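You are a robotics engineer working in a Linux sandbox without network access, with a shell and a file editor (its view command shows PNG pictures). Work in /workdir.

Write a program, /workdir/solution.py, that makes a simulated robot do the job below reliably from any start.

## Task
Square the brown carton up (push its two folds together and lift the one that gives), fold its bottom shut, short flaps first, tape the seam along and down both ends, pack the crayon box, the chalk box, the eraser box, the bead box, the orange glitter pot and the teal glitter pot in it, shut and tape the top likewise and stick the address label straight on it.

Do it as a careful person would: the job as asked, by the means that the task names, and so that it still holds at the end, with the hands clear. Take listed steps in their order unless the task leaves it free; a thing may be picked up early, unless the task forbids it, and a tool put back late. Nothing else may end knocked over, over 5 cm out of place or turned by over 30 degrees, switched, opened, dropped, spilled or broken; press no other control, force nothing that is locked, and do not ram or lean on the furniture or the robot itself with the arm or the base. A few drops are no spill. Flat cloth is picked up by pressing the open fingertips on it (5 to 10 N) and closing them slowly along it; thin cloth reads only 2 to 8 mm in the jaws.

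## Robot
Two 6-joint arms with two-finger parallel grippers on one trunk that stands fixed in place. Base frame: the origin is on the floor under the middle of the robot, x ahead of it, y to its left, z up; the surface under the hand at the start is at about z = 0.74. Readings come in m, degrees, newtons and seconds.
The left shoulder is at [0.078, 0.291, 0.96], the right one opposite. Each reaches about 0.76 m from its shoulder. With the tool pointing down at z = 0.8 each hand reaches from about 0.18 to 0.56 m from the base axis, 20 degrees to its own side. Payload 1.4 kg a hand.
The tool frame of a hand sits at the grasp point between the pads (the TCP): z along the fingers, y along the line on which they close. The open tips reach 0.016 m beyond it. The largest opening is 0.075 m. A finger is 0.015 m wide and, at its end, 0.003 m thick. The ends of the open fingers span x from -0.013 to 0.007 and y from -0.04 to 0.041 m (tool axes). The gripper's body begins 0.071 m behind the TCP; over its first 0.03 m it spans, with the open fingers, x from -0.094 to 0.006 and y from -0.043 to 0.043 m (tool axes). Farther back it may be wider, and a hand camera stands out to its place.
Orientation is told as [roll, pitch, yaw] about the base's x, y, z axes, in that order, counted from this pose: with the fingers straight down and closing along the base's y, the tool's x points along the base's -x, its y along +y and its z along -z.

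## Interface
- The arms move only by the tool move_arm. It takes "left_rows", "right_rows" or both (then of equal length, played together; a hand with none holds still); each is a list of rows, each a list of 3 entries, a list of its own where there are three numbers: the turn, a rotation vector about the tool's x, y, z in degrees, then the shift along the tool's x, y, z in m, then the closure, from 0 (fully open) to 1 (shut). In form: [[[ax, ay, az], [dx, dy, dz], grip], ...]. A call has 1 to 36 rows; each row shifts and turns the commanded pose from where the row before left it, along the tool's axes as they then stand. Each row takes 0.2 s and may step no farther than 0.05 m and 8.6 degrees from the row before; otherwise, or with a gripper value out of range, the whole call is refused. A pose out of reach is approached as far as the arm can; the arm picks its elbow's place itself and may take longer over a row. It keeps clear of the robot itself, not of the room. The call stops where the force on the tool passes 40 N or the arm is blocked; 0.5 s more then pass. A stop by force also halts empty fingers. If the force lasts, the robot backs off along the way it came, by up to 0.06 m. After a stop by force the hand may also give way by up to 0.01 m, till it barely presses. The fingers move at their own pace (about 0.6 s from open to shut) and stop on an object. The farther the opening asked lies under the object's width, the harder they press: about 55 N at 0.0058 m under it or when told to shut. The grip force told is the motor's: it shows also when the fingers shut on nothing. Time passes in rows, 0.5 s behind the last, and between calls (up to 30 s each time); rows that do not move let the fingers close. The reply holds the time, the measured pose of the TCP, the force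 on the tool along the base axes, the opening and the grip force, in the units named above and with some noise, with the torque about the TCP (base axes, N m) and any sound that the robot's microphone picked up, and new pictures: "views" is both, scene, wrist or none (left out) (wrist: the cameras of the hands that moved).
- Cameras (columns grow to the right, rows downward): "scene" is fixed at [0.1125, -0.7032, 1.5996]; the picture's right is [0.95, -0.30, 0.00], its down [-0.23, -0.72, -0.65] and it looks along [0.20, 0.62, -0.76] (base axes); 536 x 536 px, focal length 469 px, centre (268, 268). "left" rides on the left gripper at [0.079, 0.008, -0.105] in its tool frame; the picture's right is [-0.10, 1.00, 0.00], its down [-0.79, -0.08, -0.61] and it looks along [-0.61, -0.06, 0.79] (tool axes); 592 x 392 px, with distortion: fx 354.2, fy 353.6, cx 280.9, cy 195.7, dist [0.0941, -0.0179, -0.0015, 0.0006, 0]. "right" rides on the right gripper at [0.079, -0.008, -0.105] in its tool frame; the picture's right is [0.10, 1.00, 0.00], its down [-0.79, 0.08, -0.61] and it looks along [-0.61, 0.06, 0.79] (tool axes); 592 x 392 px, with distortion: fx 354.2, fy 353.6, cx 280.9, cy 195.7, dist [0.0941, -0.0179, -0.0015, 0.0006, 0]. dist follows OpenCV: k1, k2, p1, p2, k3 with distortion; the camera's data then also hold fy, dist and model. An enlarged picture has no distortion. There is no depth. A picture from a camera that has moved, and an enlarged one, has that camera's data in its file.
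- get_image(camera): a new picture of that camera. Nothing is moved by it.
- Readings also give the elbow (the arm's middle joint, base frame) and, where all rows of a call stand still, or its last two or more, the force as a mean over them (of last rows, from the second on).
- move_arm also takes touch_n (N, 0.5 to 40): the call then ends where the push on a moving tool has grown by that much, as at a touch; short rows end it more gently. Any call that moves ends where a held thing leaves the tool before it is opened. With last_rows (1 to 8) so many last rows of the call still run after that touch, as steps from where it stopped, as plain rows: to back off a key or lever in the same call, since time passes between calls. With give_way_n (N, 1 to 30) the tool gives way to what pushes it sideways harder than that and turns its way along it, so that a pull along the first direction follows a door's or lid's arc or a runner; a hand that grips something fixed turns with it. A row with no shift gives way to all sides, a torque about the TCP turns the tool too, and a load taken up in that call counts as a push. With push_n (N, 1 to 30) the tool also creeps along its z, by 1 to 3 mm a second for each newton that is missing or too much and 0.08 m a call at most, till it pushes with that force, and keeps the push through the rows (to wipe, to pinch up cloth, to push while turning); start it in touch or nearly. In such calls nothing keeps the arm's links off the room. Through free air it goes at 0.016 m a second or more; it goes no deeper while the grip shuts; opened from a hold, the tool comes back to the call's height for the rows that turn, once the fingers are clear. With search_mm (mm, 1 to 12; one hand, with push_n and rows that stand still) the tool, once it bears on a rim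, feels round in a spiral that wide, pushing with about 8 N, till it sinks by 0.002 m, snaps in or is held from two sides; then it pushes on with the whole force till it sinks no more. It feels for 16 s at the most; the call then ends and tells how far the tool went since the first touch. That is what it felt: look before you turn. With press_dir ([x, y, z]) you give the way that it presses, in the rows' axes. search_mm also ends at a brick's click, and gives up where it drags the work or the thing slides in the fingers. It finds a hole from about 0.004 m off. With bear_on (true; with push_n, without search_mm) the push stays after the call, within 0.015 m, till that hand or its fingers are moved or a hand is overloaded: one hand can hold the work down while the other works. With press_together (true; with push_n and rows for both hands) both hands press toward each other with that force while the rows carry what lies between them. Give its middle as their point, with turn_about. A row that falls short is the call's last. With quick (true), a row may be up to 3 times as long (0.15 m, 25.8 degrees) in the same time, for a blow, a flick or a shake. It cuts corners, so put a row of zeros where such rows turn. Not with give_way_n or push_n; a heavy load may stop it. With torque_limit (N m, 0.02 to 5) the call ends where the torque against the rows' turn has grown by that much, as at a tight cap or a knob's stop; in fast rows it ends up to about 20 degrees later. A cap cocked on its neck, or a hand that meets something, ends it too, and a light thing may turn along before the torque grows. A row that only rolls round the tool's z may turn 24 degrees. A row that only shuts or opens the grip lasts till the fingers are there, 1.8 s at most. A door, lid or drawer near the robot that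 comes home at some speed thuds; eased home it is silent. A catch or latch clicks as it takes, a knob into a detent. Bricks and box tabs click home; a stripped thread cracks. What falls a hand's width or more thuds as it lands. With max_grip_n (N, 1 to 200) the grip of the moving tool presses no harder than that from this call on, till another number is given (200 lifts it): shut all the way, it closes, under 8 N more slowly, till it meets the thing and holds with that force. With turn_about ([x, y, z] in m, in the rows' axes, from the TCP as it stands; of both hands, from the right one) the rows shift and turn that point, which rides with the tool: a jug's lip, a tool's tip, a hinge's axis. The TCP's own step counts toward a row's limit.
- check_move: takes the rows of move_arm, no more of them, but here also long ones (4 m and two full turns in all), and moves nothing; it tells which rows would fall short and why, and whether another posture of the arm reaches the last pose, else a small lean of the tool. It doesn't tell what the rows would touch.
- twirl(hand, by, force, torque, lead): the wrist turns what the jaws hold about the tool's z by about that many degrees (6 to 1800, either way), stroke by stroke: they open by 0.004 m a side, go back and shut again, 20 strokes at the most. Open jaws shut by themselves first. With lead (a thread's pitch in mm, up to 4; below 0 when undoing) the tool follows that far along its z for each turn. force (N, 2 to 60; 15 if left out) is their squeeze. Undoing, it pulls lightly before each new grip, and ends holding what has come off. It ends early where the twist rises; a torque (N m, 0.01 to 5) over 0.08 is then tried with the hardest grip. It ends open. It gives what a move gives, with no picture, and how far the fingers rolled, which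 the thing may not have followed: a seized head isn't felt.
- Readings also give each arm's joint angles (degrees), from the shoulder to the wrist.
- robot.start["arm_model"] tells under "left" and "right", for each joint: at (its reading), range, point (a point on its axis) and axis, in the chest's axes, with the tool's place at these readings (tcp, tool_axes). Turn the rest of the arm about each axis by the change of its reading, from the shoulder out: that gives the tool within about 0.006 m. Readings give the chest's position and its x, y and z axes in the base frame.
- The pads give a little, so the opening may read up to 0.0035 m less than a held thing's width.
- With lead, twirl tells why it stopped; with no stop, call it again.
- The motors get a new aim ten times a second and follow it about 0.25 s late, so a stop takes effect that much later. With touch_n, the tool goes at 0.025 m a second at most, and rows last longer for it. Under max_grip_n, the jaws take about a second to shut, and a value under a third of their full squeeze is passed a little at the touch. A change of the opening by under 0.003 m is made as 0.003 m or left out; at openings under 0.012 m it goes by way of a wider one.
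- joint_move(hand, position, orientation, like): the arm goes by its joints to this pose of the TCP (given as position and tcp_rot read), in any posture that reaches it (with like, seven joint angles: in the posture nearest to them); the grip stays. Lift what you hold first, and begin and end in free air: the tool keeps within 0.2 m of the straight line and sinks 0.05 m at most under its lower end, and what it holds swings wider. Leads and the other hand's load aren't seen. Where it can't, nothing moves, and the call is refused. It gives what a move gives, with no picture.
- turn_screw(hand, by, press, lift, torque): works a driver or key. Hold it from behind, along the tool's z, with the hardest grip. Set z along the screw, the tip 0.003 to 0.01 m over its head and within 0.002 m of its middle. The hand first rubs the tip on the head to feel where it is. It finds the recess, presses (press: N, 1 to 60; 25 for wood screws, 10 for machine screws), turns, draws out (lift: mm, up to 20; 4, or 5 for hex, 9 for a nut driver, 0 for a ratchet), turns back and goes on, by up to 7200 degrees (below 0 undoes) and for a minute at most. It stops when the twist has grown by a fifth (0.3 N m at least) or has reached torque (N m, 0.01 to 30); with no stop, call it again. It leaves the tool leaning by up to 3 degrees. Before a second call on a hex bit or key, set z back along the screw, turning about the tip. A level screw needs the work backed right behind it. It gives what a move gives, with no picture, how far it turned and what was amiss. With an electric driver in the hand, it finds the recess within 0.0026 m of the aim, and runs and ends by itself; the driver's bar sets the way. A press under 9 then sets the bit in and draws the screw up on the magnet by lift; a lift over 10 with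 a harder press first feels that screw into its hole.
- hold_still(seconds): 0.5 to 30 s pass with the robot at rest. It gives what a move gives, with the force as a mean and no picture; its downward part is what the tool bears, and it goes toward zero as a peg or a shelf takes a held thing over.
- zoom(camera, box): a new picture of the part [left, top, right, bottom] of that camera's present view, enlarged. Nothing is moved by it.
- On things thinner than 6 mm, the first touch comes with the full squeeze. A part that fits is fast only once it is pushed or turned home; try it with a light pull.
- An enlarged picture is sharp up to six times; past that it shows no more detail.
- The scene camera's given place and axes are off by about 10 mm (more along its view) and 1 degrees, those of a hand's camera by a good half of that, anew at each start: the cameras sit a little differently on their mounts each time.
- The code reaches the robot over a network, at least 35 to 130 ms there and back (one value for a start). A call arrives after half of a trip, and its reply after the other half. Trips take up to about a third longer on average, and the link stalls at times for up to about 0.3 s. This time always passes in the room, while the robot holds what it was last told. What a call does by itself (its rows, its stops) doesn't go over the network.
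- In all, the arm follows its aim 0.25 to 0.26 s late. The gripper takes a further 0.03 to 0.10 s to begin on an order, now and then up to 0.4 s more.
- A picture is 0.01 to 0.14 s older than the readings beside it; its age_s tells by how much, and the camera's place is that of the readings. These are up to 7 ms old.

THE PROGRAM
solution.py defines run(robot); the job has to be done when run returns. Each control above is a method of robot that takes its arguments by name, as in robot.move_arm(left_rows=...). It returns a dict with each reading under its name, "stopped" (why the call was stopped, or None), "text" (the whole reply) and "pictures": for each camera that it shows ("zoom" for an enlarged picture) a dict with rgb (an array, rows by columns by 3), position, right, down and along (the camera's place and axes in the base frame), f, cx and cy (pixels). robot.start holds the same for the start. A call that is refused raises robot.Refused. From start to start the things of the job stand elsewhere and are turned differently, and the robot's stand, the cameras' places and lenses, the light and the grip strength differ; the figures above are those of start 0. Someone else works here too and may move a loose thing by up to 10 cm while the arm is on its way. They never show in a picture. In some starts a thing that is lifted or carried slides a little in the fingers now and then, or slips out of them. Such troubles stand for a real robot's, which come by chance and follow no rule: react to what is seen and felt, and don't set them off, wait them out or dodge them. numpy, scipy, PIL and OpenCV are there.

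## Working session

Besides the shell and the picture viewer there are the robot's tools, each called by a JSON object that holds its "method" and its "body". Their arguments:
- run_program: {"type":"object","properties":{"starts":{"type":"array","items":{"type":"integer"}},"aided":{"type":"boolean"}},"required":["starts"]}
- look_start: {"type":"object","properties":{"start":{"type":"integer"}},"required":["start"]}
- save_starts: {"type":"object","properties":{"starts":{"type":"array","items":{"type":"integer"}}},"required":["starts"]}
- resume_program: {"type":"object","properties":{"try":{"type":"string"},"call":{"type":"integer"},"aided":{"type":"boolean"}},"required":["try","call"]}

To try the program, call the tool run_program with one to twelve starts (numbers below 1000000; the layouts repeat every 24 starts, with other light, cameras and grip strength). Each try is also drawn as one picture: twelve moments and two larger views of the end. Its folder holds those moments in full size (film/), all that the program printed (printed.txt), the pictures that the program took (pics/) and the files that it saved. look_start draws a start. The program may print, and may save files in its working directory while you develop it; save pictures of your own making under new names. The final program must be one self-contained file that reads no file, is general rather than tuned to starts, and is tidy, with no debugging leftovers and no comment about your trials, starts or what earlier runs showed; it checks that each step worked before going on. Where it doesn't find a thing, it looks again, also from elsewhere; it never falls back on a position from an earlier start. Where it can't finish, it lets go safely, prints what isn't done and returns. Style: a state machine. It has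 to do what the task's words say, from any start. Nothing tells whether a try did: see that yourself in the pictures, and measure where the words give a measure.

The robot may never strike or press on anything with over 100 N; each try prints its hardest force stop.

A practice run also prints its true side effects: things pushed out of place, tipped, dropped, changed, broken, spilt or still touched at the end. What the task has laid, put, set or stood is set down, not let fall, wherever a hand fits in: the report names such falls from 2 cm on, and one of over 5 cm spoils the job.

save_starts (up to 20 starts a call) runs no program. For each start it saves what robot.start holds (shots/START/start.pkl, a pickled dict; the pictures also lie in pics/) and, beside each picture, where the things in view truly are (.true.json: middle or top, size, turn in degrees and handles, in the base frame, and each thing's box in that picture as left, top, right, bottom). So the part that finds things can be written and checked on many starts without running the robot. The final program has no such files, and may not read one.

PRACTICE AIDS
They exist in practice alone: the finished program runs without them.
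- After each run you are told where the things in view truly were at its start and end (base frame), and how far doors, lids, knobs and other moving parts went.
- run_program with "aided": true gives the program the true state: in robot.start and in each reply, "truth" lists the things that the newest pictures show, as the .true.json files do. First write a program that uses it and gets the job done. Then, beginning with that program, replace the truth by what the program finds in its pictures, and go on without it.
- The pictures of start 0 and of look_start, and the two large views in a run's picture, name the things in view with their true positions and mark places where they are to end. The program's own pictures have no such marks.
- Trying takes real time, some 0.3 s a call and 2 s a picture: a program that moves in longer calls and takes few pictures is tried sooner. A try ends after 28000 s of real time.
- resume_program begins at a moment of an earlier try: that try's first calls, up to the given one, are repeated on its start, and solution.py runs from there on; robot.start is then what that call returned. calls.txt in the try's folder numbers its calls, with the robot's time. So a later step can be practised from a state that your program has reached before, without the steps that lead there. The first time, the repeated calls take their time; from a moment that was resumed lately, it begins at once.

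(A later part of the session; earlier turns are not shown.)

```bash
cd /workdir; cat src/g3_tape.py; cat dev/data.py | head -50; sed -n 1,155p src/c_cam.py
```

```text
# ---------------------------------------------------------------- the tape gun
#
# The gun's frame: x toward its nose, z up from the plate that it lies on. To tape, the hand must hold the
# handle with its camera toward the nose, which the wrist only manages once the gun has been laid askew.

ROLLER, ROLLER_RADIUS = vec(.143, -.05, .029), .012
GUN_BALLS = vec((.137, -.051, .014, .014), (.137, -.051, .042, .014), (.105, -.035, .028, .028), (.032, .009, .028, .056),
                (-.06, -.017, .029, .016), (-.1, -.017, .029, .016), (-.142, -.017, .029, .016))
END, LEG = LONG / 2 + SKIN, .042


def gun_grip(tilt, turn=0):
    return tip_at(vec(-.055, -.017, .005), rot(Y, -tilt) @ rot(Z, turn) @ DOWN)


REVERSED = gun_grip(10, 180)


def gun_room(gun, obstacles):
    return min((distance_to(box, gun @ GUN_BALLS[:, :3]) - GUN_BALLS[:, 3]).min() for box in obstacles)


def grip_rooms(body, places, grips, obstacles=()):
    """For each place of the gun, the least room that the hand has for taking it in these grips."""
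    return body.easiest("right", [[(place @ grip).shifted(up * Z) for grip in grips for up in (0, .07)] for place in places],
                        obstacles, width=.05)


def plain_grip(body, gun):
    """The most upright grip that reaches the gun where it lies."""
    grips = [gun_grip(tilt) for tilt in (10, 16, 22, 28)]
    return max(grips, key=lambda grip: min(grip_rooms(body, [gun], [grip])[0], 8))


def gun_rest(body, grip, obstacles, on_table):
    """A free place where the gun can be laid down in this grip and taken up in the reversed one."""
    places = [level(x, y, TABLE, yaw) for x in np.arange(.21, .6, .015) for y in np.arange(-.63, -.1, .015)
              for yaw in (*range(-100, -20, 5), *range(20, 111, 5))]
    places = [place for place in places if on_table(place @ vec((-.03, -.02, 0), (.05, .03, 0), (.06, -.04, 0))).min() > .005]
    places = [place for place, room in zip(places, grip_rooms(body, places, [grip, REVERSED])) if room > 6]
    balls = np.array([place @ GUN_BALLS[:, :3] for place in places])
    gaps = np.min([(distance_to(box, balls) - GUN_BALLS[:, 3]).min(1) for box in obstacles], 0)
    rooms = grip_rooms(body, places, [grip, REVERSED], obstacles)
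    best = np.argmax(np.minimum(1000 * gaps, 30) + np.minimum(rooms, 20) - 30 * ((gaps < .008) | (rooms < 6)))
    log("  gun rest", places[best].p, round(places[best].yaw), round(1000 * gaps[best]), round(rooms[best]))
    return places[best]


def over_gun(body, gun, grip):
    body.approach("right", (gun @ grip).shifted(.07 * Z), closure(.05), 0)


def holds_gun(body):
    return .014 < body.right.width < .028


def take_gun(body, gun, grip):
    """From above the gun, take it up; tell whether the jaws hold its handle."""
    pose, arm = gun @ grip, body.right
    body.move(right=pose.shifted(.025 * Z))
    body.settle("right")
    body.move(right=pose, speed=.05)
    body.settle("right", tries=1)
    body.move(right=[1, 1, 1, 1], max_grip_n=200); arms("gun", ["right"])
    if not holds_gun(body):
        body.move(right=[closure(.05)] * 3 + [pose.shifted(.07 * Z)])
        return False
    del body.things["gun"]
    arm.carry(arm.pose.inverse() @ gun, GUN_BALLS, 4.3, vec(.02, 0, .028))
    body.move(right=pose.shifted(.07 * Z), speed=.08)
    return holds_gun(body)


def lay_gun(body, gun):
    arm = body.right
    pose = gun @ arm.held.inverse()
    body.travel("right", pose.shifted(.07 * Z))
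    body.move(right=pose.shifted(.015 * Z), speed=.1)
    body.settle("right")
    body.move(right=pose, speed=.04)
    arm.carry()
    body.move(right=[pose] + [closure(.05)] * 3 + [pose.shifted(.07 * Z)], speed=.1)


class Taping:
    """The gun's way over a shut carton. In the seam's frame x runs from the far end to the near end and z is
    the height over the lid; the gun leans into the way that it goes."""

    def __init__(self, body, carton):
        self.body, self.arm = body, body.right
        self.seam = carton.pose @ level(0, 0, HINGE_HEIGHT[LEFT] + SKIN, 180)
        self.trim = np.zeros(3)
        self.arm.presses_at = self.arm.held @ ROLLER

    def pose(self, x, z, lean):
        R = np.column_stack([-sin(lean) * X - cos(lean) * Z, sin(lean) * Z - cos(lean) * X, Y])
        return self.seam @ Pose(vec(x, 0, z) + self.trim - R @ ROLLER, R) @ self.arm.held.inverse()

    @property
    def roller(self):
        return self.seam.local(self.arm.pose @ self.arm.presses_at)

    def roll(self, x, z, lean, push_x=0.0, push_z=0.0):
        """Go to a place, pressing. What the soft arm falls short of it across the push is added next time."""
        push = vec(push_x, 0, push_z)
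        self.body.move(right=(self.pose(x, z, lean), self.seam.R @ push), speed=.05)
        short = vec(x, 0, z) - self.roller
        self.trim = np.clip(self.trim + .6 * (short - dot(short, unit(push)) * unit(push)), -.025, .025)
        x, _, z = self.roller
        if abs(x) < END - .005 and z < -.005:
            raise Trouble("the carton has given way to the gun")
        log("  #%d" % self.body.robot.calls, ints(vec(1000 * x, 1000 * z, lean, push_x, push_z)), ints(1000 * self.roller), "trim", ints(1000 * self.trim))

    def begin(self):
        """Up the far wall, over its edge and on until the roller holds both flaps."""
        wall = -END - ROLLER_RADIUS
        self.body.approach("right", self.pose(wall - .03, -LEG, -15), None, 0)
        self.body.move(right=self.pose(wall - .014, -LEG, -15), speed=.05)
        self.body.settle("right")
        self.roll(wall, -LEG, -15, 3)
        wall = self.roller[0]
        for z in (-LEG, -.028, -.015):
            self.roll(wall, z, -15, 5)
        for z in np.arange(-.006, .02, .004):
            self.roll(wall, z, -10, 4)
            if self.roller[0] > wall + .007:
                break
        self.trim[2] = 0
        self.roll(max(self.roller[0], wall + .015), ROLLER_RADIUS, -5, 1, -3)
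        self.trim[0] = 0
        for x in (-.085, -.065, -.04, -.02):
            if x > self.roller[0] or x == -.02:
                self.roll(x, ROLLER_RADIUS, 25 + 250 * x, 0, -6)

    def finish(self):
        """Along the seam, over the near edge and down the wall; then tip the blade into the tape."""
        for x in (.01, .045, .075, END - .01):
            self.roll(x, ROLLER_RADIUS, 25 + 250 * x, 0, -6)
        top = self.roller[2]
        for _ in range(12):
            x, _, z = self.roller
            if z < top - ROLLER_RADIUS - .005:
                break
            round_edge = np.degrees(np.arccos(np.clip(1 - (top - z - .002) / ROLLER_RADIUS, 0, 1)))
            ahead = min(round_edge + 20, 90)
            self.roll(x + .007 * cos(ahead), z - .007 * sin(ahead), 52, -3 * sin(round_edge), -3 * cos(round_edge))
        wall, self.trim[0] = self.roller[0], 0
        for z in (-.015, -.03, -LEG):
            self.roll(wall, min(z, self.roller[2]), 52, -9)
        for lean in (38, 25):
            self.roll(wall, -LEG, lean, -7)
        self.body.move(right=[(self.pose(wall + .035, -.04, 25), FREE), self.pose(wall + .04, .05, 25)], speed=.08)

    def hold_down(self, carton):
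        """Move the left hand from the seam to the left flap, to hold the carton against the gun."""
        ways = stack([self.pose(*key) for key in ((-.02, .012, 20), (.04, .012, 35), (.09, .012, 48), (.12, .01, 52), (.12, -LEG, 52))])
        put_finger(self.body, "left", [self.seam @ vec(0, -.06, .002)], carton, 18, self.arm.angles(ways))
from off import *
import zlib
def load(f):
    raw=open(f,'rb').read()
    try: d=pickle.loads(raw)
    except Exception: d=pickle.loads(zlib.decompress(raw))
    c=object.__new__(Camera); c.rgb=cv2.imdecode(np.frombuffer(d['rgb'],np.uint8),1).astype(np.float32)
    c.pose=Pose(d['p'],d['R']); c.f=d['f']; c.c=d['c']; c.dist=d['dist']
    c.clear=np.ones(c.rgb.shape[:2],np.uint8)
    for h,(q,e,w) in d.get('q',{}).items():
        a=BODY.arms[h]; a.errors=e; m,r=a.balls(q[None],w); c.hide(m[0],r)
    return c,d
BODY=fake_body()
def save(name,ims,cols,scale=1.0):
    h=max(i.shape[0] for i in ims); w=max(i.shape[1] for i in ims); rows=(len(ims)+cols-1)//cols
    M=np.zeros((rows*h,cols*w,3),np.uint8)
    for k,i in enumerate(ims): M[k//cols*h:k//cols*h+i.shape[0],k%cols*w:k%cols*w+i.shape[1]]=np.clip(i,0,255)
    if scale!=1: M=cv2.resize(M,None,fx=scale,fy=scale,interpolation=cv2.INTER_AREA)
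    cv2.imwrite('/workdir/tmp/'+name,M[...,::-1])
def aimed(c,p,r,n=160):
    R=axes(p-c.pose.p,x=c.pose.R[:,0]); u=(np.arange(n)-n/2+.5)/(n/2)*r/norm(p-c.pose.p)
    rays=np.stack([*np.meshgrid(u,u),np.ones((n,n))],-1); px=c.project(c.pose.p+rays@R.T)
    return c.sample(px),c.shows(px).mean()
def scene_set(n,run='090'):
    """calibrated scene pictures of a dumped start, and its truth"""
    f='/workdir/tmp/set%d.pkl'%n
    L={g.split('/')[-1][6:-4]:load(g) for g in sorted(glob.glob('/workdir/runs/%s_start%d/d*.pkl'%(run,n)))}
    T=truth(n); T.update(L['full'][1]['truth']); flat=flat_truth(T)
    cams={k:c for k,(c,d) in L.items()}; c=cams['z45_5']; e=aligned_on_flat(c,flat) or aligned_on_flat(c,flat,70)
    err=lambda x: BASE.turned(from_rotvec(x[3:6]),c.pose.p).shifted(.01*x[:3])
    fl=lambda x: flat@level(0,0,0,.3*x[6])
    x=np.zeros(7) if e is None else least_squares(lambda x: np.r_[np.arcsinh(.5*edge_misfit(c.placed(err(x)@c.pose),e,fl(x)))/2.5,x],np.zeros(7)).x
    return {k:v.placed(err(x)@v.pose) for k,v in cams.items()},T,x
def true_place(T,name):
    key={'gun':'red tape gun','feeder':'address label','card':'leaflet'}.get(name,name)
    if key not in T: return None
    t=T[key]; P=level(*t['centre'][:2],TABLE,t['yaw']+(90 if name in('feeder','card') else 0))
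    return P@level(-.0965,0,0,0) if name=='card' else P
def err(P,Q,period):
    if Q is None or P is None: return '?'
    d=1000*Q.local(P.p); return '%d,%d,%d'%(round(d[0]),round(d[1]),round(wrap(P.yaw-Q.yaw,period)) if period else 0)
def draw(im,c,parts,col=(255,0,0)):
    for part in parts: cv2.polylines(im,[cv2.convexHull(np.rint(16*c.project(part)).astype(np.int32))],True,col,1,cv2.LINE_AA,4)
def mosaic(cams):
    f=cams['full']; m=f.placed(f.pose); m.f=2*f.f; m.c=2*f.c+.5; m.rgb=cv2.resize(f.rgb,None,fx=2,fy=2,interpolation=cv2.INTER_CUBIC).clip(0,255); m.clear=cv2.resize(f.clear,None,fx=2,fy=2)
    px=np.stack(np.meshgrid(np.arange(1072.),np.arange(1072.)),-1); pts=m.pose.p+m.rays(px)
    for k,c in cams.items():
        if k!='full': q=c.project(pts); ok=c.shows(q); m.rgb[ok]=c.sample(q)[ok]
    return m
def only_table(c,H):

# ---------------------------------------------------------------- pictures

TABLE_GREEN = vec(115, 150, 122)


class Camera:
    """A picture with the pose and the lens of the camera that took it."""

    def __init__(self, picture):
        self.rgb = np.asarray(picture["rgb"], np.float32)
        turn = np.column_stack([picture["right"], picture["down"], picture["along"]])
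        self.pose = Pose(np.array(picture["position"], float), Rotation.from_matrix(turn).as_matrix())
        self.f = vec(picture["f"], picture.get("fy", picture["f"]))
        self.c = vec(picture["cx"], picture["cy"]) - 0.5
        self.dist = np.array(picture.get("dist", np.zeros(5)), float)
        self.clear = np.ones(self.rgb.shape[:2], np.uint8)

    def placed(self, pose):
        other = object.__new__(Camera)
        other.__dict__.update(self.__dict__, pose=pose)
        return other

    def bend(self, n):
        k1, k2, p1, p2, k3 = self.dist
        x, y = n[..., 0], n[..., 1]
        r2 = np.minimum(x * x + y * y, 2.0)
        k = 1 + r2 * (k1 + r2 * (k2 + r2 * k3))
        return np.stack([x * k + 2 * p1 * x * y + p2 * (r2 + 2 * x * x),
                         y * k + p1 * (r2 + 2 * y * y) + 2 * p2 * x * y], -1)

    def project(self, points):
        local = self.pose.local(points)
        return self.bend(local[..., :2] / np.maximum(local[..., 2:], 1e-3)) * self.f + self.c

    def rays(self, pixels):
        goal = (np.asarray(pixels, float) - self.c) / self.f
        n = goal.copy()
        for _ in range(6):
            n += goal - self.bend(n)
        return np.concatenate([n, np.ones_like(n[..., :1])], -1) @ self.pose.R.T

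    def at_height(self, pixels, z):
        d = self.rays(pixels)
        return self.pose.p + d * ((z - self.pose.p[2]) / d[..., 2:])

    def shows(self, pixels, border=2):
        rows, columns = self.rgb.shape[:2]
        u, v = pixels[..., 0], pixels[..., 1]
        return (u > border) & (u < columns - 1 - border) & (v > border) & (v < rows - 1 - border)

    def sample(self, pixels, image=None):
        image = np.asarray(self.rgb if image is None else image, np.float32)
        grid = np.clip(pixels, -1e4, 1e4).astype(np.float32)
        flat = grid.ndim == 2
        grid = grid[None] if flat else grid
        values = cv2.remap(image, grid[..., 0], grid[..., 1], cv2.INTER_LINEAR,
                           borderMode=cv2.BORDER_REPLICATE)
        return values[0] if flat else values

    def smooth(self, sigma=0.7):
        return cv2.GaussianBlur(self.rgb, (0, 0), sigma)

    def hide(self, middles, radii):
        """Mark what these balls cover as unseen."""
        depths = self.pose.local(middles)[:, 2]
        for pixel, depth, radius in zip(self.project(middles), depths, radii):
            if depth > radius + .025:
                cv2.circle(self.clear, (int(pixel[0]), int(pixel[1])), int(self.f[0] * radius / depth), 0, -1)

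    def confine(self, corners):
        """Mark what lies beyond an outline on the table as unseen."""
        rows, columns = self.clear.shape
        pixels = np.stack(np.meshgrid(np.arange(1.5, columns, 4), np.arange(1.5, rows, 4)), -1)
        within = (inside(corners, self.at_height(pixels, TABLE)) > 0) & (self.rays(pixels)[..., 2] < 0)
        self.clear &= cv2.resize(within.astype(np.uint8), (columns, rows), interpolation=cv2.INTER_NEAREST)
        return self

    def colours(self, points):
        """The colours at points, and which of them are seen."""
        pixels = self.project(points)
        seen = self.shows(pixels) & (self.pose.local(points)[..., 2] > .02) & (self.sample(pixels, self.clear) > .5)
        return self.sample(pixels, self.smooth(.6)), seen


def hsv(rgb):
    """Hue in degrees, saturation from 0 to 1 and value from 0 to 255."""
    pixels = np.asarray(rgb, np.float32)
    converted = cv2.cvtColor(pixels.reshape(1, -1, 3), cv2.COLOR_RGB2HSV).reshape(pixels.shape)
    return converted[..., 0], converted[..., 1], converted[..., 2]


def coloured(rgb, hues, saturations, values=(0, 999)):
    h, s, v = hsv(rgb)
    return (((h - hues[0]) % 360 <= hues[1] - hues[0]) & (s >= saturations[0]) & (s <= saturations[1])
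            & (v >= values[0]) & (v <= values[1]))


def is_table(rgb):
    return coloured(rgb, (100, 170), (.11, .45), (35, 999))


def is_board(rgb):
    return coloured(rgb, (20, 46), (.25, .56), (110, 999))


def colour_gains(rgb):
    """The gains that give the table its usual green, or None where too little of it shows."""
    table = coloured(rgb, (98, 178), (.13, .4), (70, 999))
    return TABLE_GREEN / np.median(rgb[table], 0) if table.mean() > .08 else None


def grid(low, high, step, z):
    """Points on a level plane: rows run along x, columns along y."""
    x, y = np.meshgrid(np.arange(low[0], high[0], step), np.arange(low[1], high[1], step), indexing="ij")
    return np.stack([x, y, np.full_like(x, z)], -1)


Edges = namedtuple("Edges", "points pixels normals")


def find_edges(camera, points, along, outward, reach, judge):
    """Where a model's edge points really lie in a picture, sought across the edge.

    `judge(inner, near_inner, near_outer, outer)` gets the colours on both sides of each place and
    rates it. Returns which points were found, their pixels and the edges' normals in the picture.
    """
    pixels = camera.project(points)
    tangents = camera.project(points + along * 1e-3) - pixels
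    normals = tangents[:, ::-1] * vec(-1, 1) / (np.linalg.norm(tangents, axis=1, keepdims=True) + 1e-9)
    normals *= np.sign(((camera.project(points + outward * 1e-3) - pixels) * normals).sum(1))[:, None]
    offsets = np.arange(-reach - 4, reach + 4.01, 0.5)
    spots = pixels[:, None] + offsets[None, :, None] * normals[:, None]
    colours = camera.sample(spots, camera.smooth())
    rating = judge(colours[:, :-16], colours[:, 7:-9], colours[:, 9:-7], colours[:, 16:])
    rating = np.where(camera.shows(spots[:, 8:-8], 5), rating, 0)
    rows = np.arange(len(points))
    best = rating.argmax(1)
    found = (rating[rows, best] > 0) & (best > 0) & (best < rating.shape[1] - 1)
    best = np.clip(best, 1, rating.shape[1] - 2)
    a, b, c = (rating[rows, best + k] for k in (-1, 0, 1))
    between = np.clip(.5 * (a - c) / np.minimum(a - 2 * b + c, -1e-6), -.5, .5)
    return found, pixels + (offsets[8:-8][best] + .5 * between)[:, None] * normals, normals


def edge_misfit(camera, edges, frame=BASE):
    return ((camera.project(frame @ edges.points) - edges.pixels) * edges.normals).sum(1)


def strokes(segments):
    """Points, directions and outward directions along segments (start, end, outward, count)."""
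    points = np.vstack([np.linspace(a, b, n) for a, b, _, n in segments])
    along = np.vstack([[unit(np.subtract(b, a))] * n for a, b, _, n in segments])
    return points, along, np.vstack([[out] * n for _, _, out, n in segments]).astype(float)
```

```bash
cd /workdir/dev; ls ../runs/104_start14/d02[78]*; cat > t52.py <<'E'
from data import *
ims=[]
for f in sorted(glob.glob('/workdir/runs/104_start14/d02[78]*tape*.pkl')):
    c,d=load(f); ims.append(cv2.resize(c.rgb,(int(c.rgb.shape[1]*392/c.rgb.shape[0]),392)))
save('m.png',ims,2)
E
python3 t52.py
```

```text
../runs/104_start14/d0272_gun0.pkl
../runs/104_start14/d0276_check_tape0.pkl
../runs/104_start14/d0277_tape_top.pkl
../runs/104_start14/d0280_tape_left.pkl
../runs/104_start14/d0284_tape_right.pkl
```

View /workdir/tmp/m.png

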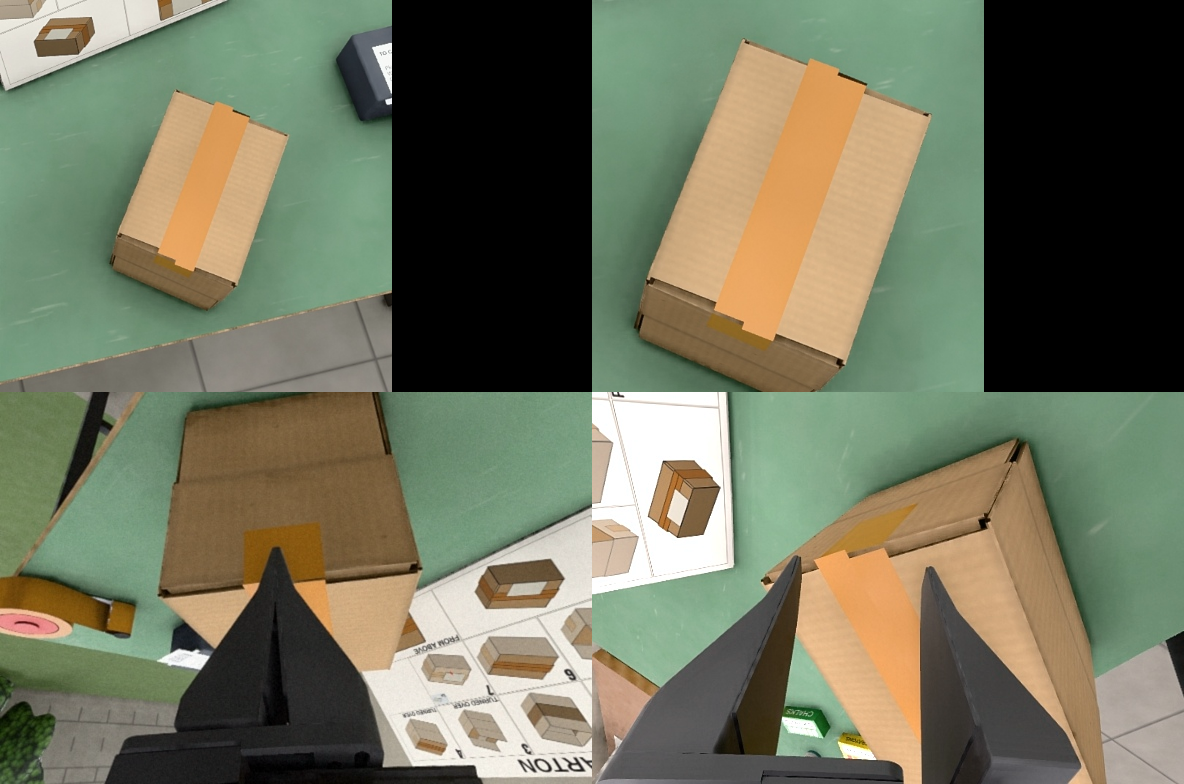

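```bash
cd /workdir; python3 - <<'E'
import re
def sub(f,a,b,n=1):
    s=open(f).read(); assert s.count(a)>=1,(f,a); open(f,'w').write(s.replace(a,b) if n==0 else s.replace(a,b,n))
def between(f,a,b,new):
    s=open(f).read(); i=s.index(a); j=s.index(b,i) if b else len(s); open(f,'w').write(s[:i]+new+s[j:])
open('dev/ed.py','w').write('''def sub(f,a,b,n=1):
    f='/workdir/src/'+f+'.py' if '/' not in f else f
    s=open(f).read(); assert s.count(a)>=1,(f,a); open(f,'w').write(s.replace(a,b) if n==0 else s.replace(a,b,n))
def between(f,a,b,new):
    f='/workdir/src/'+f+'.py' if '/' not in f else f
    s=open(f).read(); i=s.index(a); j=s.index(b,i) if b else len(s); open(f,'w').write(s[:i]+new+s[j:])
''')
between('src/d_body.py','    def clamp(','    def shut(','''    def clamp(self, lefts, rights, force, down=0.0):
        """Lead a thing between the two hands' fingertips through poses; tell whether it has stayed between them.

        They press along the line between them as it is at each step, or else the soft arms would skew."""
        span = norm(lefts[0] @ TIP - rights[0] @ TIP)
        for left, right in zip([lefts[0], *lefts], [rights[0], *rights]):
            axis = unit(self.left.tip - self.right.tip)
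            self.move((left, -force * axis - down * Z), (right, force * axis - down * Z), speed=.05, spin=20); dbg("clamp")
            if norm(self.left.tip - self.right.tip) < span - .022:
                return False
        return True

''')
open('src/g4_turn.py','w').write('''

# ---------------------------------------------------------------- tipping the carton over

AXLE = vec(-.06, 0, -.008)


def on_end(carton):
    """The carton with its bottom taped, tipped onto its far end; it is named as it will stand on its bottom."""
    place = level(*carton.pose.p[:2], TABLE + LONG / 2 + SKIN, carton.pose.yaw)
    return Carton(place @ Pose(np.zeros(3), rot(Y, -90)), 90.0, OPEN, SHUT)


def tip_over(body, carton):
    """Two fingertips on the long walls make an axle. Lifted by it the carton swings onto its end."""
    ground = level(*carton.pose.p[:2], TABLE, carton.pose.yaw)
    inward, start = ground.R[:, 1], ground.local(carton.pose @ AXLE)
    top = vec(-.015, 0, np.linalg.norm(carton.pose.local(corners_of(carton.hull))[:, ::2] - AXLE[::2], axis=1).max() + .035)
    end = vec(0, 0, LONG / 2 - AXLE[0] + .002)
    axles = ground @ np.vstack([np.linspace(start, top, 9), np.linspace(top, end, 6)])
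    sweep = block(ground, (-.3, -SHORT / 2 - SKIN, 0), (.2, SHORT / 2 + SKIN, .3))
    ways, keys = {}, [0, 8, 9, 14]
    for hand in HANDS:
        points = axles + SIDE[hand] * (SHORT / 2 + SKIN + .001) * inward
        rooms = body.rooms(hand, points[keys], [TABLE_TOP] + body.surroundings, [[sweep]] * len(keys))
        turning = Slerp(keys, Rotation.from_matrix(smoothest(rooms - 6)))
        ways[hand] = [tip_at(point, turning(k).as_matrix()) for k, point in enumerate(points)]
        body.approach(hand, ways[hand][0].shifted(.022 * SIDE[hand] * inward), 1, 0)
    body.move(ways["left"][0], ways["right"][0], speed=.04)
    body.clamp(ways["left"], ways["right"], 12)
    body.move(*([FREE, body.arms[hand].aimed.shifted(.025 * SIDE[hand] * inward)] for hand in HANDS), speed=.06)
''')
between('src/g1_square.py','class StandingUp',None,'''class StandingUp:
    """A hand pinches the open flap that lies on top, lifts the carton by it and stands it on its other end."""

    PARTS = (.15, .25, .35, .42, .5, .6, .7, .8, .9, 1)

    def __init__(self, body, hand, side, lying, upright):
        self.body, self.hand, self.arm = body, hand, body.arms[hand]
        self.start, self.end = lying.hinge(side), upright.hinge(side)
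        self.turn = wrap(heading(self.end.R[:, 1]) - heading(self.start.R[:, 1]))
        self.corners = self.start.local(corners_of(lying.hull))
        options = [(bend, lean, flip, skew) for bend in (15, 25, 35, 45) for lean in (-15, 0, 15) for flip in (1, -1)
                   for skew in range(-60, 61, 15)]
        rooms = np.minimum(
            body.easiest(hand, [[self.before(option), self.pose(0, option)] for option in options], lying.flaps_up(side), width=WIDEST),
            body.easiest(hand, [[self.pose(part, option) for part in (0, .35, .6, .9, 1)] for option in options],
                         body.surroundings, width=.02))
        best = np.argmin(crowding(rooms[:, None], 12) + [1.5 * bend - .6 * lean + .3 * abs(skew) for bend, lean, _, skew in options])
        self.option, self.room = options[best], rooms[best]

    def pose(self, part, option):
        bend, lean, flip, skew = option
        R = rot(Z, self.turn * np.interp(part, [.3, .9], [0, 1])) @ self.start.R @ rot(Y, -np.interp(part, [0, .7, 1], [0, 85, 90]))
        p = self.start.p + np.interp(part, [.15, .9], [0, 1]) * (self.end.p - self.start.p)
        p[2] = TABLE - (self.corners @ R[2]).min() + np.interp(part, [0, .15, .7, .9, 1], [0, .027, .033, .017, 0])
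        flap = Pose(p, R @ rot(Y, -np.interp(part, [0, .3, 1], [bend, 10, lean])))
        return flap @ Pose(vec(0, -.025 * sin(skew), .048), axes(sin(skew) * Y - cos(skew) * Z, y=flip * X))

    def before(self, option):
        return self.pose(0, option).shifted(.06 * self.start.R[:, 2] - .008 * Z)

    def move(self, way, **more):
        self.body.move(**{self.hand: way}, **more)

    def stand(self):
        log("  stand", self.option, round(self.room))
        on = self.pose(0, self.option)
        self.body.approach(self.hand, self.before(self.option), 0, 0)
        self.move([on.shifted(-.005 * Z), on, 1, 1, 1, 1], speed=.06); dbg("pinched")
        if not .001 < self.arm.width < .008:
            raise Trouble("the flap is not between the jaws")
        self.move([self.pose(part, self.option) for part in self.PARTS], speed=.1, spin=30); dbg("stood")
        self.body.settle(self.hand, tries=1)
        self.move([closure(.04)] * 3)
        self.move(self.arm.aimed.shifted(.06 * Z), speed=.08)
''')
sub('src/h_job.py','StandingUp(body, squaring.lying(65), work._replace(corner=65)).room','StandingUp(body, "left", LEFT, squaring.lying(65), work._replace(corner=65)).room')
between('src/h_job.py','        standing_up = StandingUp(body, lying','        self.carton = upright','        StandingUp(body, "left", LEFT, lying, upright).stand()\n')
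E
grep -n "stand" runs/095_start14/log.txt | head -5
```

```text
11:== stand_up #123 t196 wall 34
13:  stand (35, 15, -1, 45) 12
```

```bash
cd /workdir; python3 - <<'E'
exec(open('dev/ed.py').read())
sub('g1_square','''[(bend, lean, flip, skew) for bend in (15, 25, 35, 45) for lean in (-15, 0, 15) for flip in (1, -1)
                   for skew in range(-60, 61, 15)]''','''[(bend, lean, flip, skew, along) for bend in (15, 25, 35, 45) for lean in (-15, 0, 15) for flip in (1, -1)
                   for skew in range(-60, 61, 15) for along in (-.02, .02)]''')
sub('g1_square','for bend, lean, _, skew in options]','for bend, lean, _, skew, _ in options]')
sub('g1_square','bend, lean, flip, skew = option','bend, lean, flip, skew, along = option')
sub('g1_square','vec(0, -.025 * sin(skew), .048)','vec(0, along, .048)')
between('h_job','    def turn(self):','    def slide_carton','''    def turn(self):
        """Tip the carton from its open flaps onto its end, and from there stand it on its bottom."""
        body = self.body
        carton = self.carton = self.eyes.posture(self.carton)
        if carton.pose.R[2, 2] < .5:
            self.carton = standing(*self.work.pose.p[:2], self.work.pose.yaw, lower=SHUT)
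            StandingUp(body, "right", FAR, carton, self.carton).stand()
        elif carton.lower == SHUT:
            return "centre"
        elif near(carton.pose, self.work.pose, .03, 12):
            self.carton = on_end(carton)
            tip_over(body, carton)
        else:
            self.slide_carton(self.work.pose)
        body.park(*HANDS)
        return "turn"

''')
sub('h_job','"centre": 40,','"centre": 24, "turn": 10,')
sub('g4_turn','''def on_end(carton):
    """The carton with its bottom taped, tipped onto its far end; it is named as it will stand on its bottom."""
    place = level(*carton.pose.p[:2], TABLE + LONG / 2 + SKIN, carton.pose.yaw)
    return Carton(place @ Pose(np.zeros(3), rot(Y, -90)), 90.0, OPEN, SHUT)
''','''def postures(carton):
    """The carton with its bottom taped: on its open flaps, on its end and on its bottom."""
    x, y, yaw = *carton.pose.p[:2], heading(carton.pose.R[:, 1]) - 90
    on_end = level(x, y, TABLE + LONG / 2 + SKIN, yaw) @ Pose(np.zeros(3), rot(Y, -90))
    return standing(x, y, yaw, upper=SHUT), Carton(on_end, 90.0, OPEN, SHUT), standing(x, y, yaw, lower=SHUT)
''')
sub('h_job','self.carton = on_end(carton)','self.carton = postures(carton)[1]')
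sub('g7_see','''def is_sure(fit''','''def tape_on(camera, points, across):
    """The part of these points on a face of the carton that show tape, which is less blue than the board beside it."""
    colours, seen = camera.colours(points + vec(-.052, 0, .052)[:, None, None] * across)
    blue = colours[..., 2] / (colours[..., 0] + 1)
    beside = np.where(seen, blue, 9)[::2].min(0)
    seen = seen[1] & (beside < 9)
    return (blue[1] < beside - .09)[seen].mean() if seen.mean() > .3 else np.nan


def tape_on_lid(camera, carton):
    points = vec(*[(x, y, HINGE_HEIGHT[LEFT] + SKIN) for x in np.linspace(-.095, .095, 20) for y in (-.006, .006)])
    return tape_on(camera, carton.pose @ points, carton.pose.R[:, 1])


def is_sure(fit''')
open('src/g7_see.py','a').write('''
    def posture(self, guess):
        """The carton as it stands while it is being turned over. Its outline is the same either way up."""
        body = self.body
        body.park(*HANDS)
        cameras = [body.look(guess.pose.p, .32)]
        for hand in HANDS:
            cameras.append(body.view(hand, guess.pose.p, .42, vec(-.5, SIDE[hand], .8)))
            body.park(hand)
        for spread, turn in ((.02, 8), (.06, 25)):
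            fits = [locate_carton(cameras, carton, spread, turn, bend=(0,) * 4) for carton in postures(guess)[:2]]; [seen("carton", fit, cameras, guess, {}) for fit in fits]
            fit = max(fits, key=lambda fit: fit.own * fit.contrast)
            if fit.own > .88 and fit.contrast > 1.55:
                upright = fit is fits[0] and not tape_on_lid(cameras[0], fit.found) > .5; log("  tape on lid", tape_on_lid(cameras[0], fit.found))
                body.things["carton"] = postures(fit.found)[2] if upright else fit.found
                return body.things["carton"]
        raise Trouble("the carton is not as expected")
''')
E
cat src/*.py > tmp/lib.py; cat > dev/t51.py <<'E'
from t50 import *
import time
job,body=load('/workdir/runs/104_start14/ck_0285_turn.pkl')
t=time.time()
S=StandingUp(body,'right',FAR,postures(job.carton)[1],standing(.47,-.05,-38,lower=SHUT)); print(S.option,S.room,time.time()-t)
print([ints(1000*S.pose(p,S.option).p) for p in (0,)+S.PARTS])
job,body=load('/workdir/runs/095_start14/ck_0123_stand_up.pkl')
L=job.carton._replace(corner=70); L=grounded(L)
S=StandingUp(body,'left',LEFT,L,job.work._replace(corner=70)); print(S.option,S.room)
print([ints(1000*S.pose(p,S.option).p) for p in (0,)+S.PARTS])
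E
cd dev; OMP_NUM_THREADS=1 python3 t51.py
```

```text
(15, 15, 1, -45, -0.02) 18.591957040680313 0.3667328357696533
['(399,20,968)', '(403,17,1024)', '(424,2,1031)', '(447,-14,1028)', '(465,-27,1018)', '(485,-41,1001)', '(511,-60,970)', '(537,-79,930)', '(556,-93,915)', '(575,-106,901)', '(576,-108,877)']
(35, 15, -1, 45, -0.02) 13.749185299921606
['(356,15,914)', '(358,14,990)', '(380,14,1013)', '(402,11,1029)', '(419,8,1035)', '(440,7,1034)', '(466,7,1023)', '(492,11,1001)', '(509,11,988)', '(526,11,976)', '(527,13,954)']
```

```bash
cd /workdir; cat > dev/y7.py <<'E'
def dbg(t):
    b = SPY.job.body
    if t != 'clamp': return snap(t, SPY.job.work.pose.p + .04 * Z, .3)
    c = b.look(SPY.job.carton.pose.p, .25); F = true_frame(None)
    e = ' '.join(ints(1000 * (a.tip - a.aimed @ TIP)) for a in b.arms.values())
    if F is not None: log('gap %.0f' % (1000 * norm(b.left.tip - b.right.tip)), ints(1000 * F.local(b.left.tip)), ints(1000 * F.local(b.right.tip)), 'turn %.0f' % angle_of(F.R[2, 2], -F.R[2, 0]), 'y', ints(100 * F.R[:, 1]), e)
def experiment(job, body):
    drive(job, ('centre',), 0)
E
dev/b.sh dev/y7.py runs/104_start14/ck_0285_turn.pkl
```

```text
resume: runs/104_start14/ck_0285_turn.pkl
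```

{"method": "resume_program", "body": {"try": "104_start14", "call": 285, "aided": true}}

```text
start 14: the program ran to its end; ended at 707 s after 82 calls; force stops 0; side effects: none; picture: runs/115_start14/film.png
truly, at the start (base frame, m): brown carton middle [0.458, 0.111, 0.742], turned -97.0 degrees; crayon box middle [0.397, 0.357, 0.75], turned -139.0 degrees; brown carton inside top [0.419, 0.116, 0.818], turned -97.0 degrees; chalk box middle [0.515, 0.395, 0.752], turned -133.0 degrees; eraser box middle [0.652, 0.281, 0.754], turned -88.0 degrees; bead box middle [0.668, 0.488, 0.755], turned 157.0 degrees; orange glitter pot middle [0.612, 0.379, 0.761], turned -89.0 degrees; teal glitter pot middle [0.458, 0.507, 0.761], turned 27.0 degrees; address label middle [0.58, -0.406, 0.815], turned -89.0 degrees; brown carton back bottom flap middle [0.357, -0.027, 0.751], turned to 0.0 degrees (shut 90.0, open 0.0); brown carton back wall middle [0.44, -0.037, 0.751], turned to 178.0 degrees (shut 90.0, open 0.0); brown carton front bottom flap middle [0.375, 0.122, 0.742], turned to 0.0 degrees (shut 90.0, open 0.0); brown carton left bottom flap middle [0.383, 0.151, 0.748], turned to 0.0 degrees (shut 90.0, open 0.0); brown carton left wall middle [0.462, 0.141, 0.748], turned to 2.0 degrees (shut 90.0, open 0.0); brown carton back top flap middle [0.523, -0.048, 0.751], turned to 0.0 degrees (shut 90.0, open 0.0); brown carton front top flap middle [0.542, 0.101, 0.742], turned to 0.0 degrees (shut 90.0, open 0.0)
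truly, at the end (base frame, m): brown carton middle [0.424, -0.105, 0.787], turned 135.0 degrees; crayon box middle [0.397, 0.357, 0.75], turned -139.0 degrees; brown carton inside top [0.478, -0.05, 0.748], turned 135.0 degrees; chalk box middle [0.515, 0.395, 0.752], turned -133.0 degrees; eraser box middle [0.652, 0.281, 0.754], turned -88.0 degrees; bead box middle [0.668, 0.488, 0.755], turned 157.0 degrees; orange glitter pot middle [0.612, 0.379, 0.761], turned -89.0 degrees; teal glitter pot middle [0.458, 0.507, 0.761], turned 27.0 degrees; address label middle [0.58, -0.406, 0.815], turned -89.0 degrees; red tape gun middle [0.316, -0.487, 0.769], turned 48.0 degrees
truly, parts that move: brown carton back bottom flap turns from 90 (shut) to 0 (open) degrees: 0 at the start, 0 to 90.2 on the way, 90.1 at the end; brown carton back wall turns from 90 (shut) to 0 (open) degrees: 178 at the start, 92.3 to 178 on the way, 92.3 at the end; brown carton front bottom flap turns from 90 (shut) to 0 (open) degrees: 0 at the start, 0 to 90.2 on the way, 90.1 at the end; brown carton left bottom flap turns from 90 (shut) to 0 (open) degrees: 0 at the start, 0 to 89.9 on the way, 89.8 at the end; brown carton left wall turns from 90 (shut) to 0 (open) degrees: 2 at the start, 2 to 87.7 on the way, 87.7 at the end; brown carton back top flap turns from 90 (shut) to 0 (open) degrees: 0 at the start, -0.4 to 0 on the way, -0.3 at the end; brown carton front top flap turns from 90 (shut) to 0 (open) degrees: 0 at the start, 0 to 1.5 on the way, 1.1 at the end; brown carton left top flap turns from 90 (shut) to 0 (open) degrees: -0 at the start, -7.2 to -0 on the way, -1.3 at the end
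state centre todo 9
```

```bash
cd /workdir; dev/l.sh 3 .6 pinched stood turn0 | cut -c1-170
```

```text
/workdir/runs/115_start14
== turn #285 t550 wall 0
   #294 carton (458,-46,861) -36 th90 (90,90,90,90) o0.95 c1.81 s2.79 |  Kb:90 Fb:90 Lb:90 Rb:90
   #294 carton (474,-53,849) -34 th90 (0,0,0,0) o0.88 c1.28 s2.74 |  Kb:90 Fb:90 Lb:90 Rb:90
  tape on lid 1.0
  attitudes (14,14,14,14) (15,-85,-50) (15,-85,-50)
  attitudes (18,18,18,18) (37,64,-67) (37,64,-67)
gap 162 (-67,79,-14) (-65,-83,-10) turn -0 y (59,81,0) (1,1,-6) (1,-3,-3)
gap 162 (-67,79,-14) (-65,-83,-10) turn -0 y (58,81,0) (1,1,-6) (1,-3,-3)
gap 160 (-67,79,-13) (-64,-82,-11) turn 3 y (53,84,-8) (-2,5,-13) (8,-2,2)
gap 162 (-68,80,-13) (-64,-82,-11) turn 10 y (59,81,-1) (1,1,-8) (2,-2,-6)
gap 160 (-68,79,-12) (-64,-81,-13) turn 14 y (54,84,-10) (-3,3,-14) (6,-3,0)
gap 160 (-69,79,-12) (-64,-81,-13) turn 21 y (55,82,-12) (-2,5,-14) (6,-1,2)
gap 161 (-70,80,-12) (-63,-81,-14) turn 30 y (58,81,-7) (1,3,-10) (5,-2,-4)
gap 160 (-71,79,-10) (-62,-81,-16) turn 41 y (54,83,-11) (0,3,-11) (8,-3,-3)
gap 161 (-78,81,-12) (-65,-79,-16) turn 110 y (52,85,-5) (1,1,-4) (3,-2,-6)
gap 160 (-77,79,-10) (-67,-80,-18) turn 96 y (51,86,-3) (0,2,0) (4,-1,-5)
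gap 160 (-76,79,-12) (-67,-81,-19) turn 96 y (51,86,-3) (-2,2,0) (2,-1,-5)
gap 159 (-77,78,-11) (-66,-80,-20) turn 95 y (50,85,-15) (-1,4,-8) (3,2,7)
gap 160 (-76,79,-12) (-69,-80,-18) turn 95 y (54,84,-5) (0,3,0) (1,2,1)
gap 159 (-76,79,-11) (-68,-80,-20) turn 94 y (50,86,-11) (-1,4,-6) (3,1,4)
gap 160 (-76,79,-11) (-69,-81,-19) turn 90 y (53,85,-2) (0,2,4) (0,0,0)
gap 160 (-75,79,-10) (-69,-81,-19) turn 90 y (53,85,2) (2,0,17) (2,0,8)
== turn #337 t629 wall 91
   #346 carton (449,-37,861) -41 th90 (90,90,90,90) o0.84 c1.29 s2.80 |  Kb:90 Fb:90 Lb:90 Rb:90
   #346 carton (468,-50,849) -33 th90 (0,0,0,0) o0.94 c1.66 s2.71 |  Kb:90 Fb:90 Lb:90 Rb:90
  tape on lid 0.0
  stand (15, 15, 1, -45, -0.02) 22
   #352 pinched  Kb:90 Fb:90 Lb:90
   #354 stood  Kb:90 Lb:90
== turn #358 t688 wall 153
   #367 carton (474,-46,861) -45 th90 (90,90,90,90) o0.94 c1.79 s2.57 |  Fb:90 Lb:90
   #367 carton (487,-59,849) -44 th90 (0,0,0,0) o0.88 c1.43 s2.49 |  Fb:90 Lb:90
  tape on lid 0.0
== centre #367 t707 wall 178
end #367 t707 wall 178 ['pack the crayon box', 'pack the chalk box', 'pack the eraser box', 'pack the bead box', 'pack the orange glitter pot', 'pack the teal glitter pot
```

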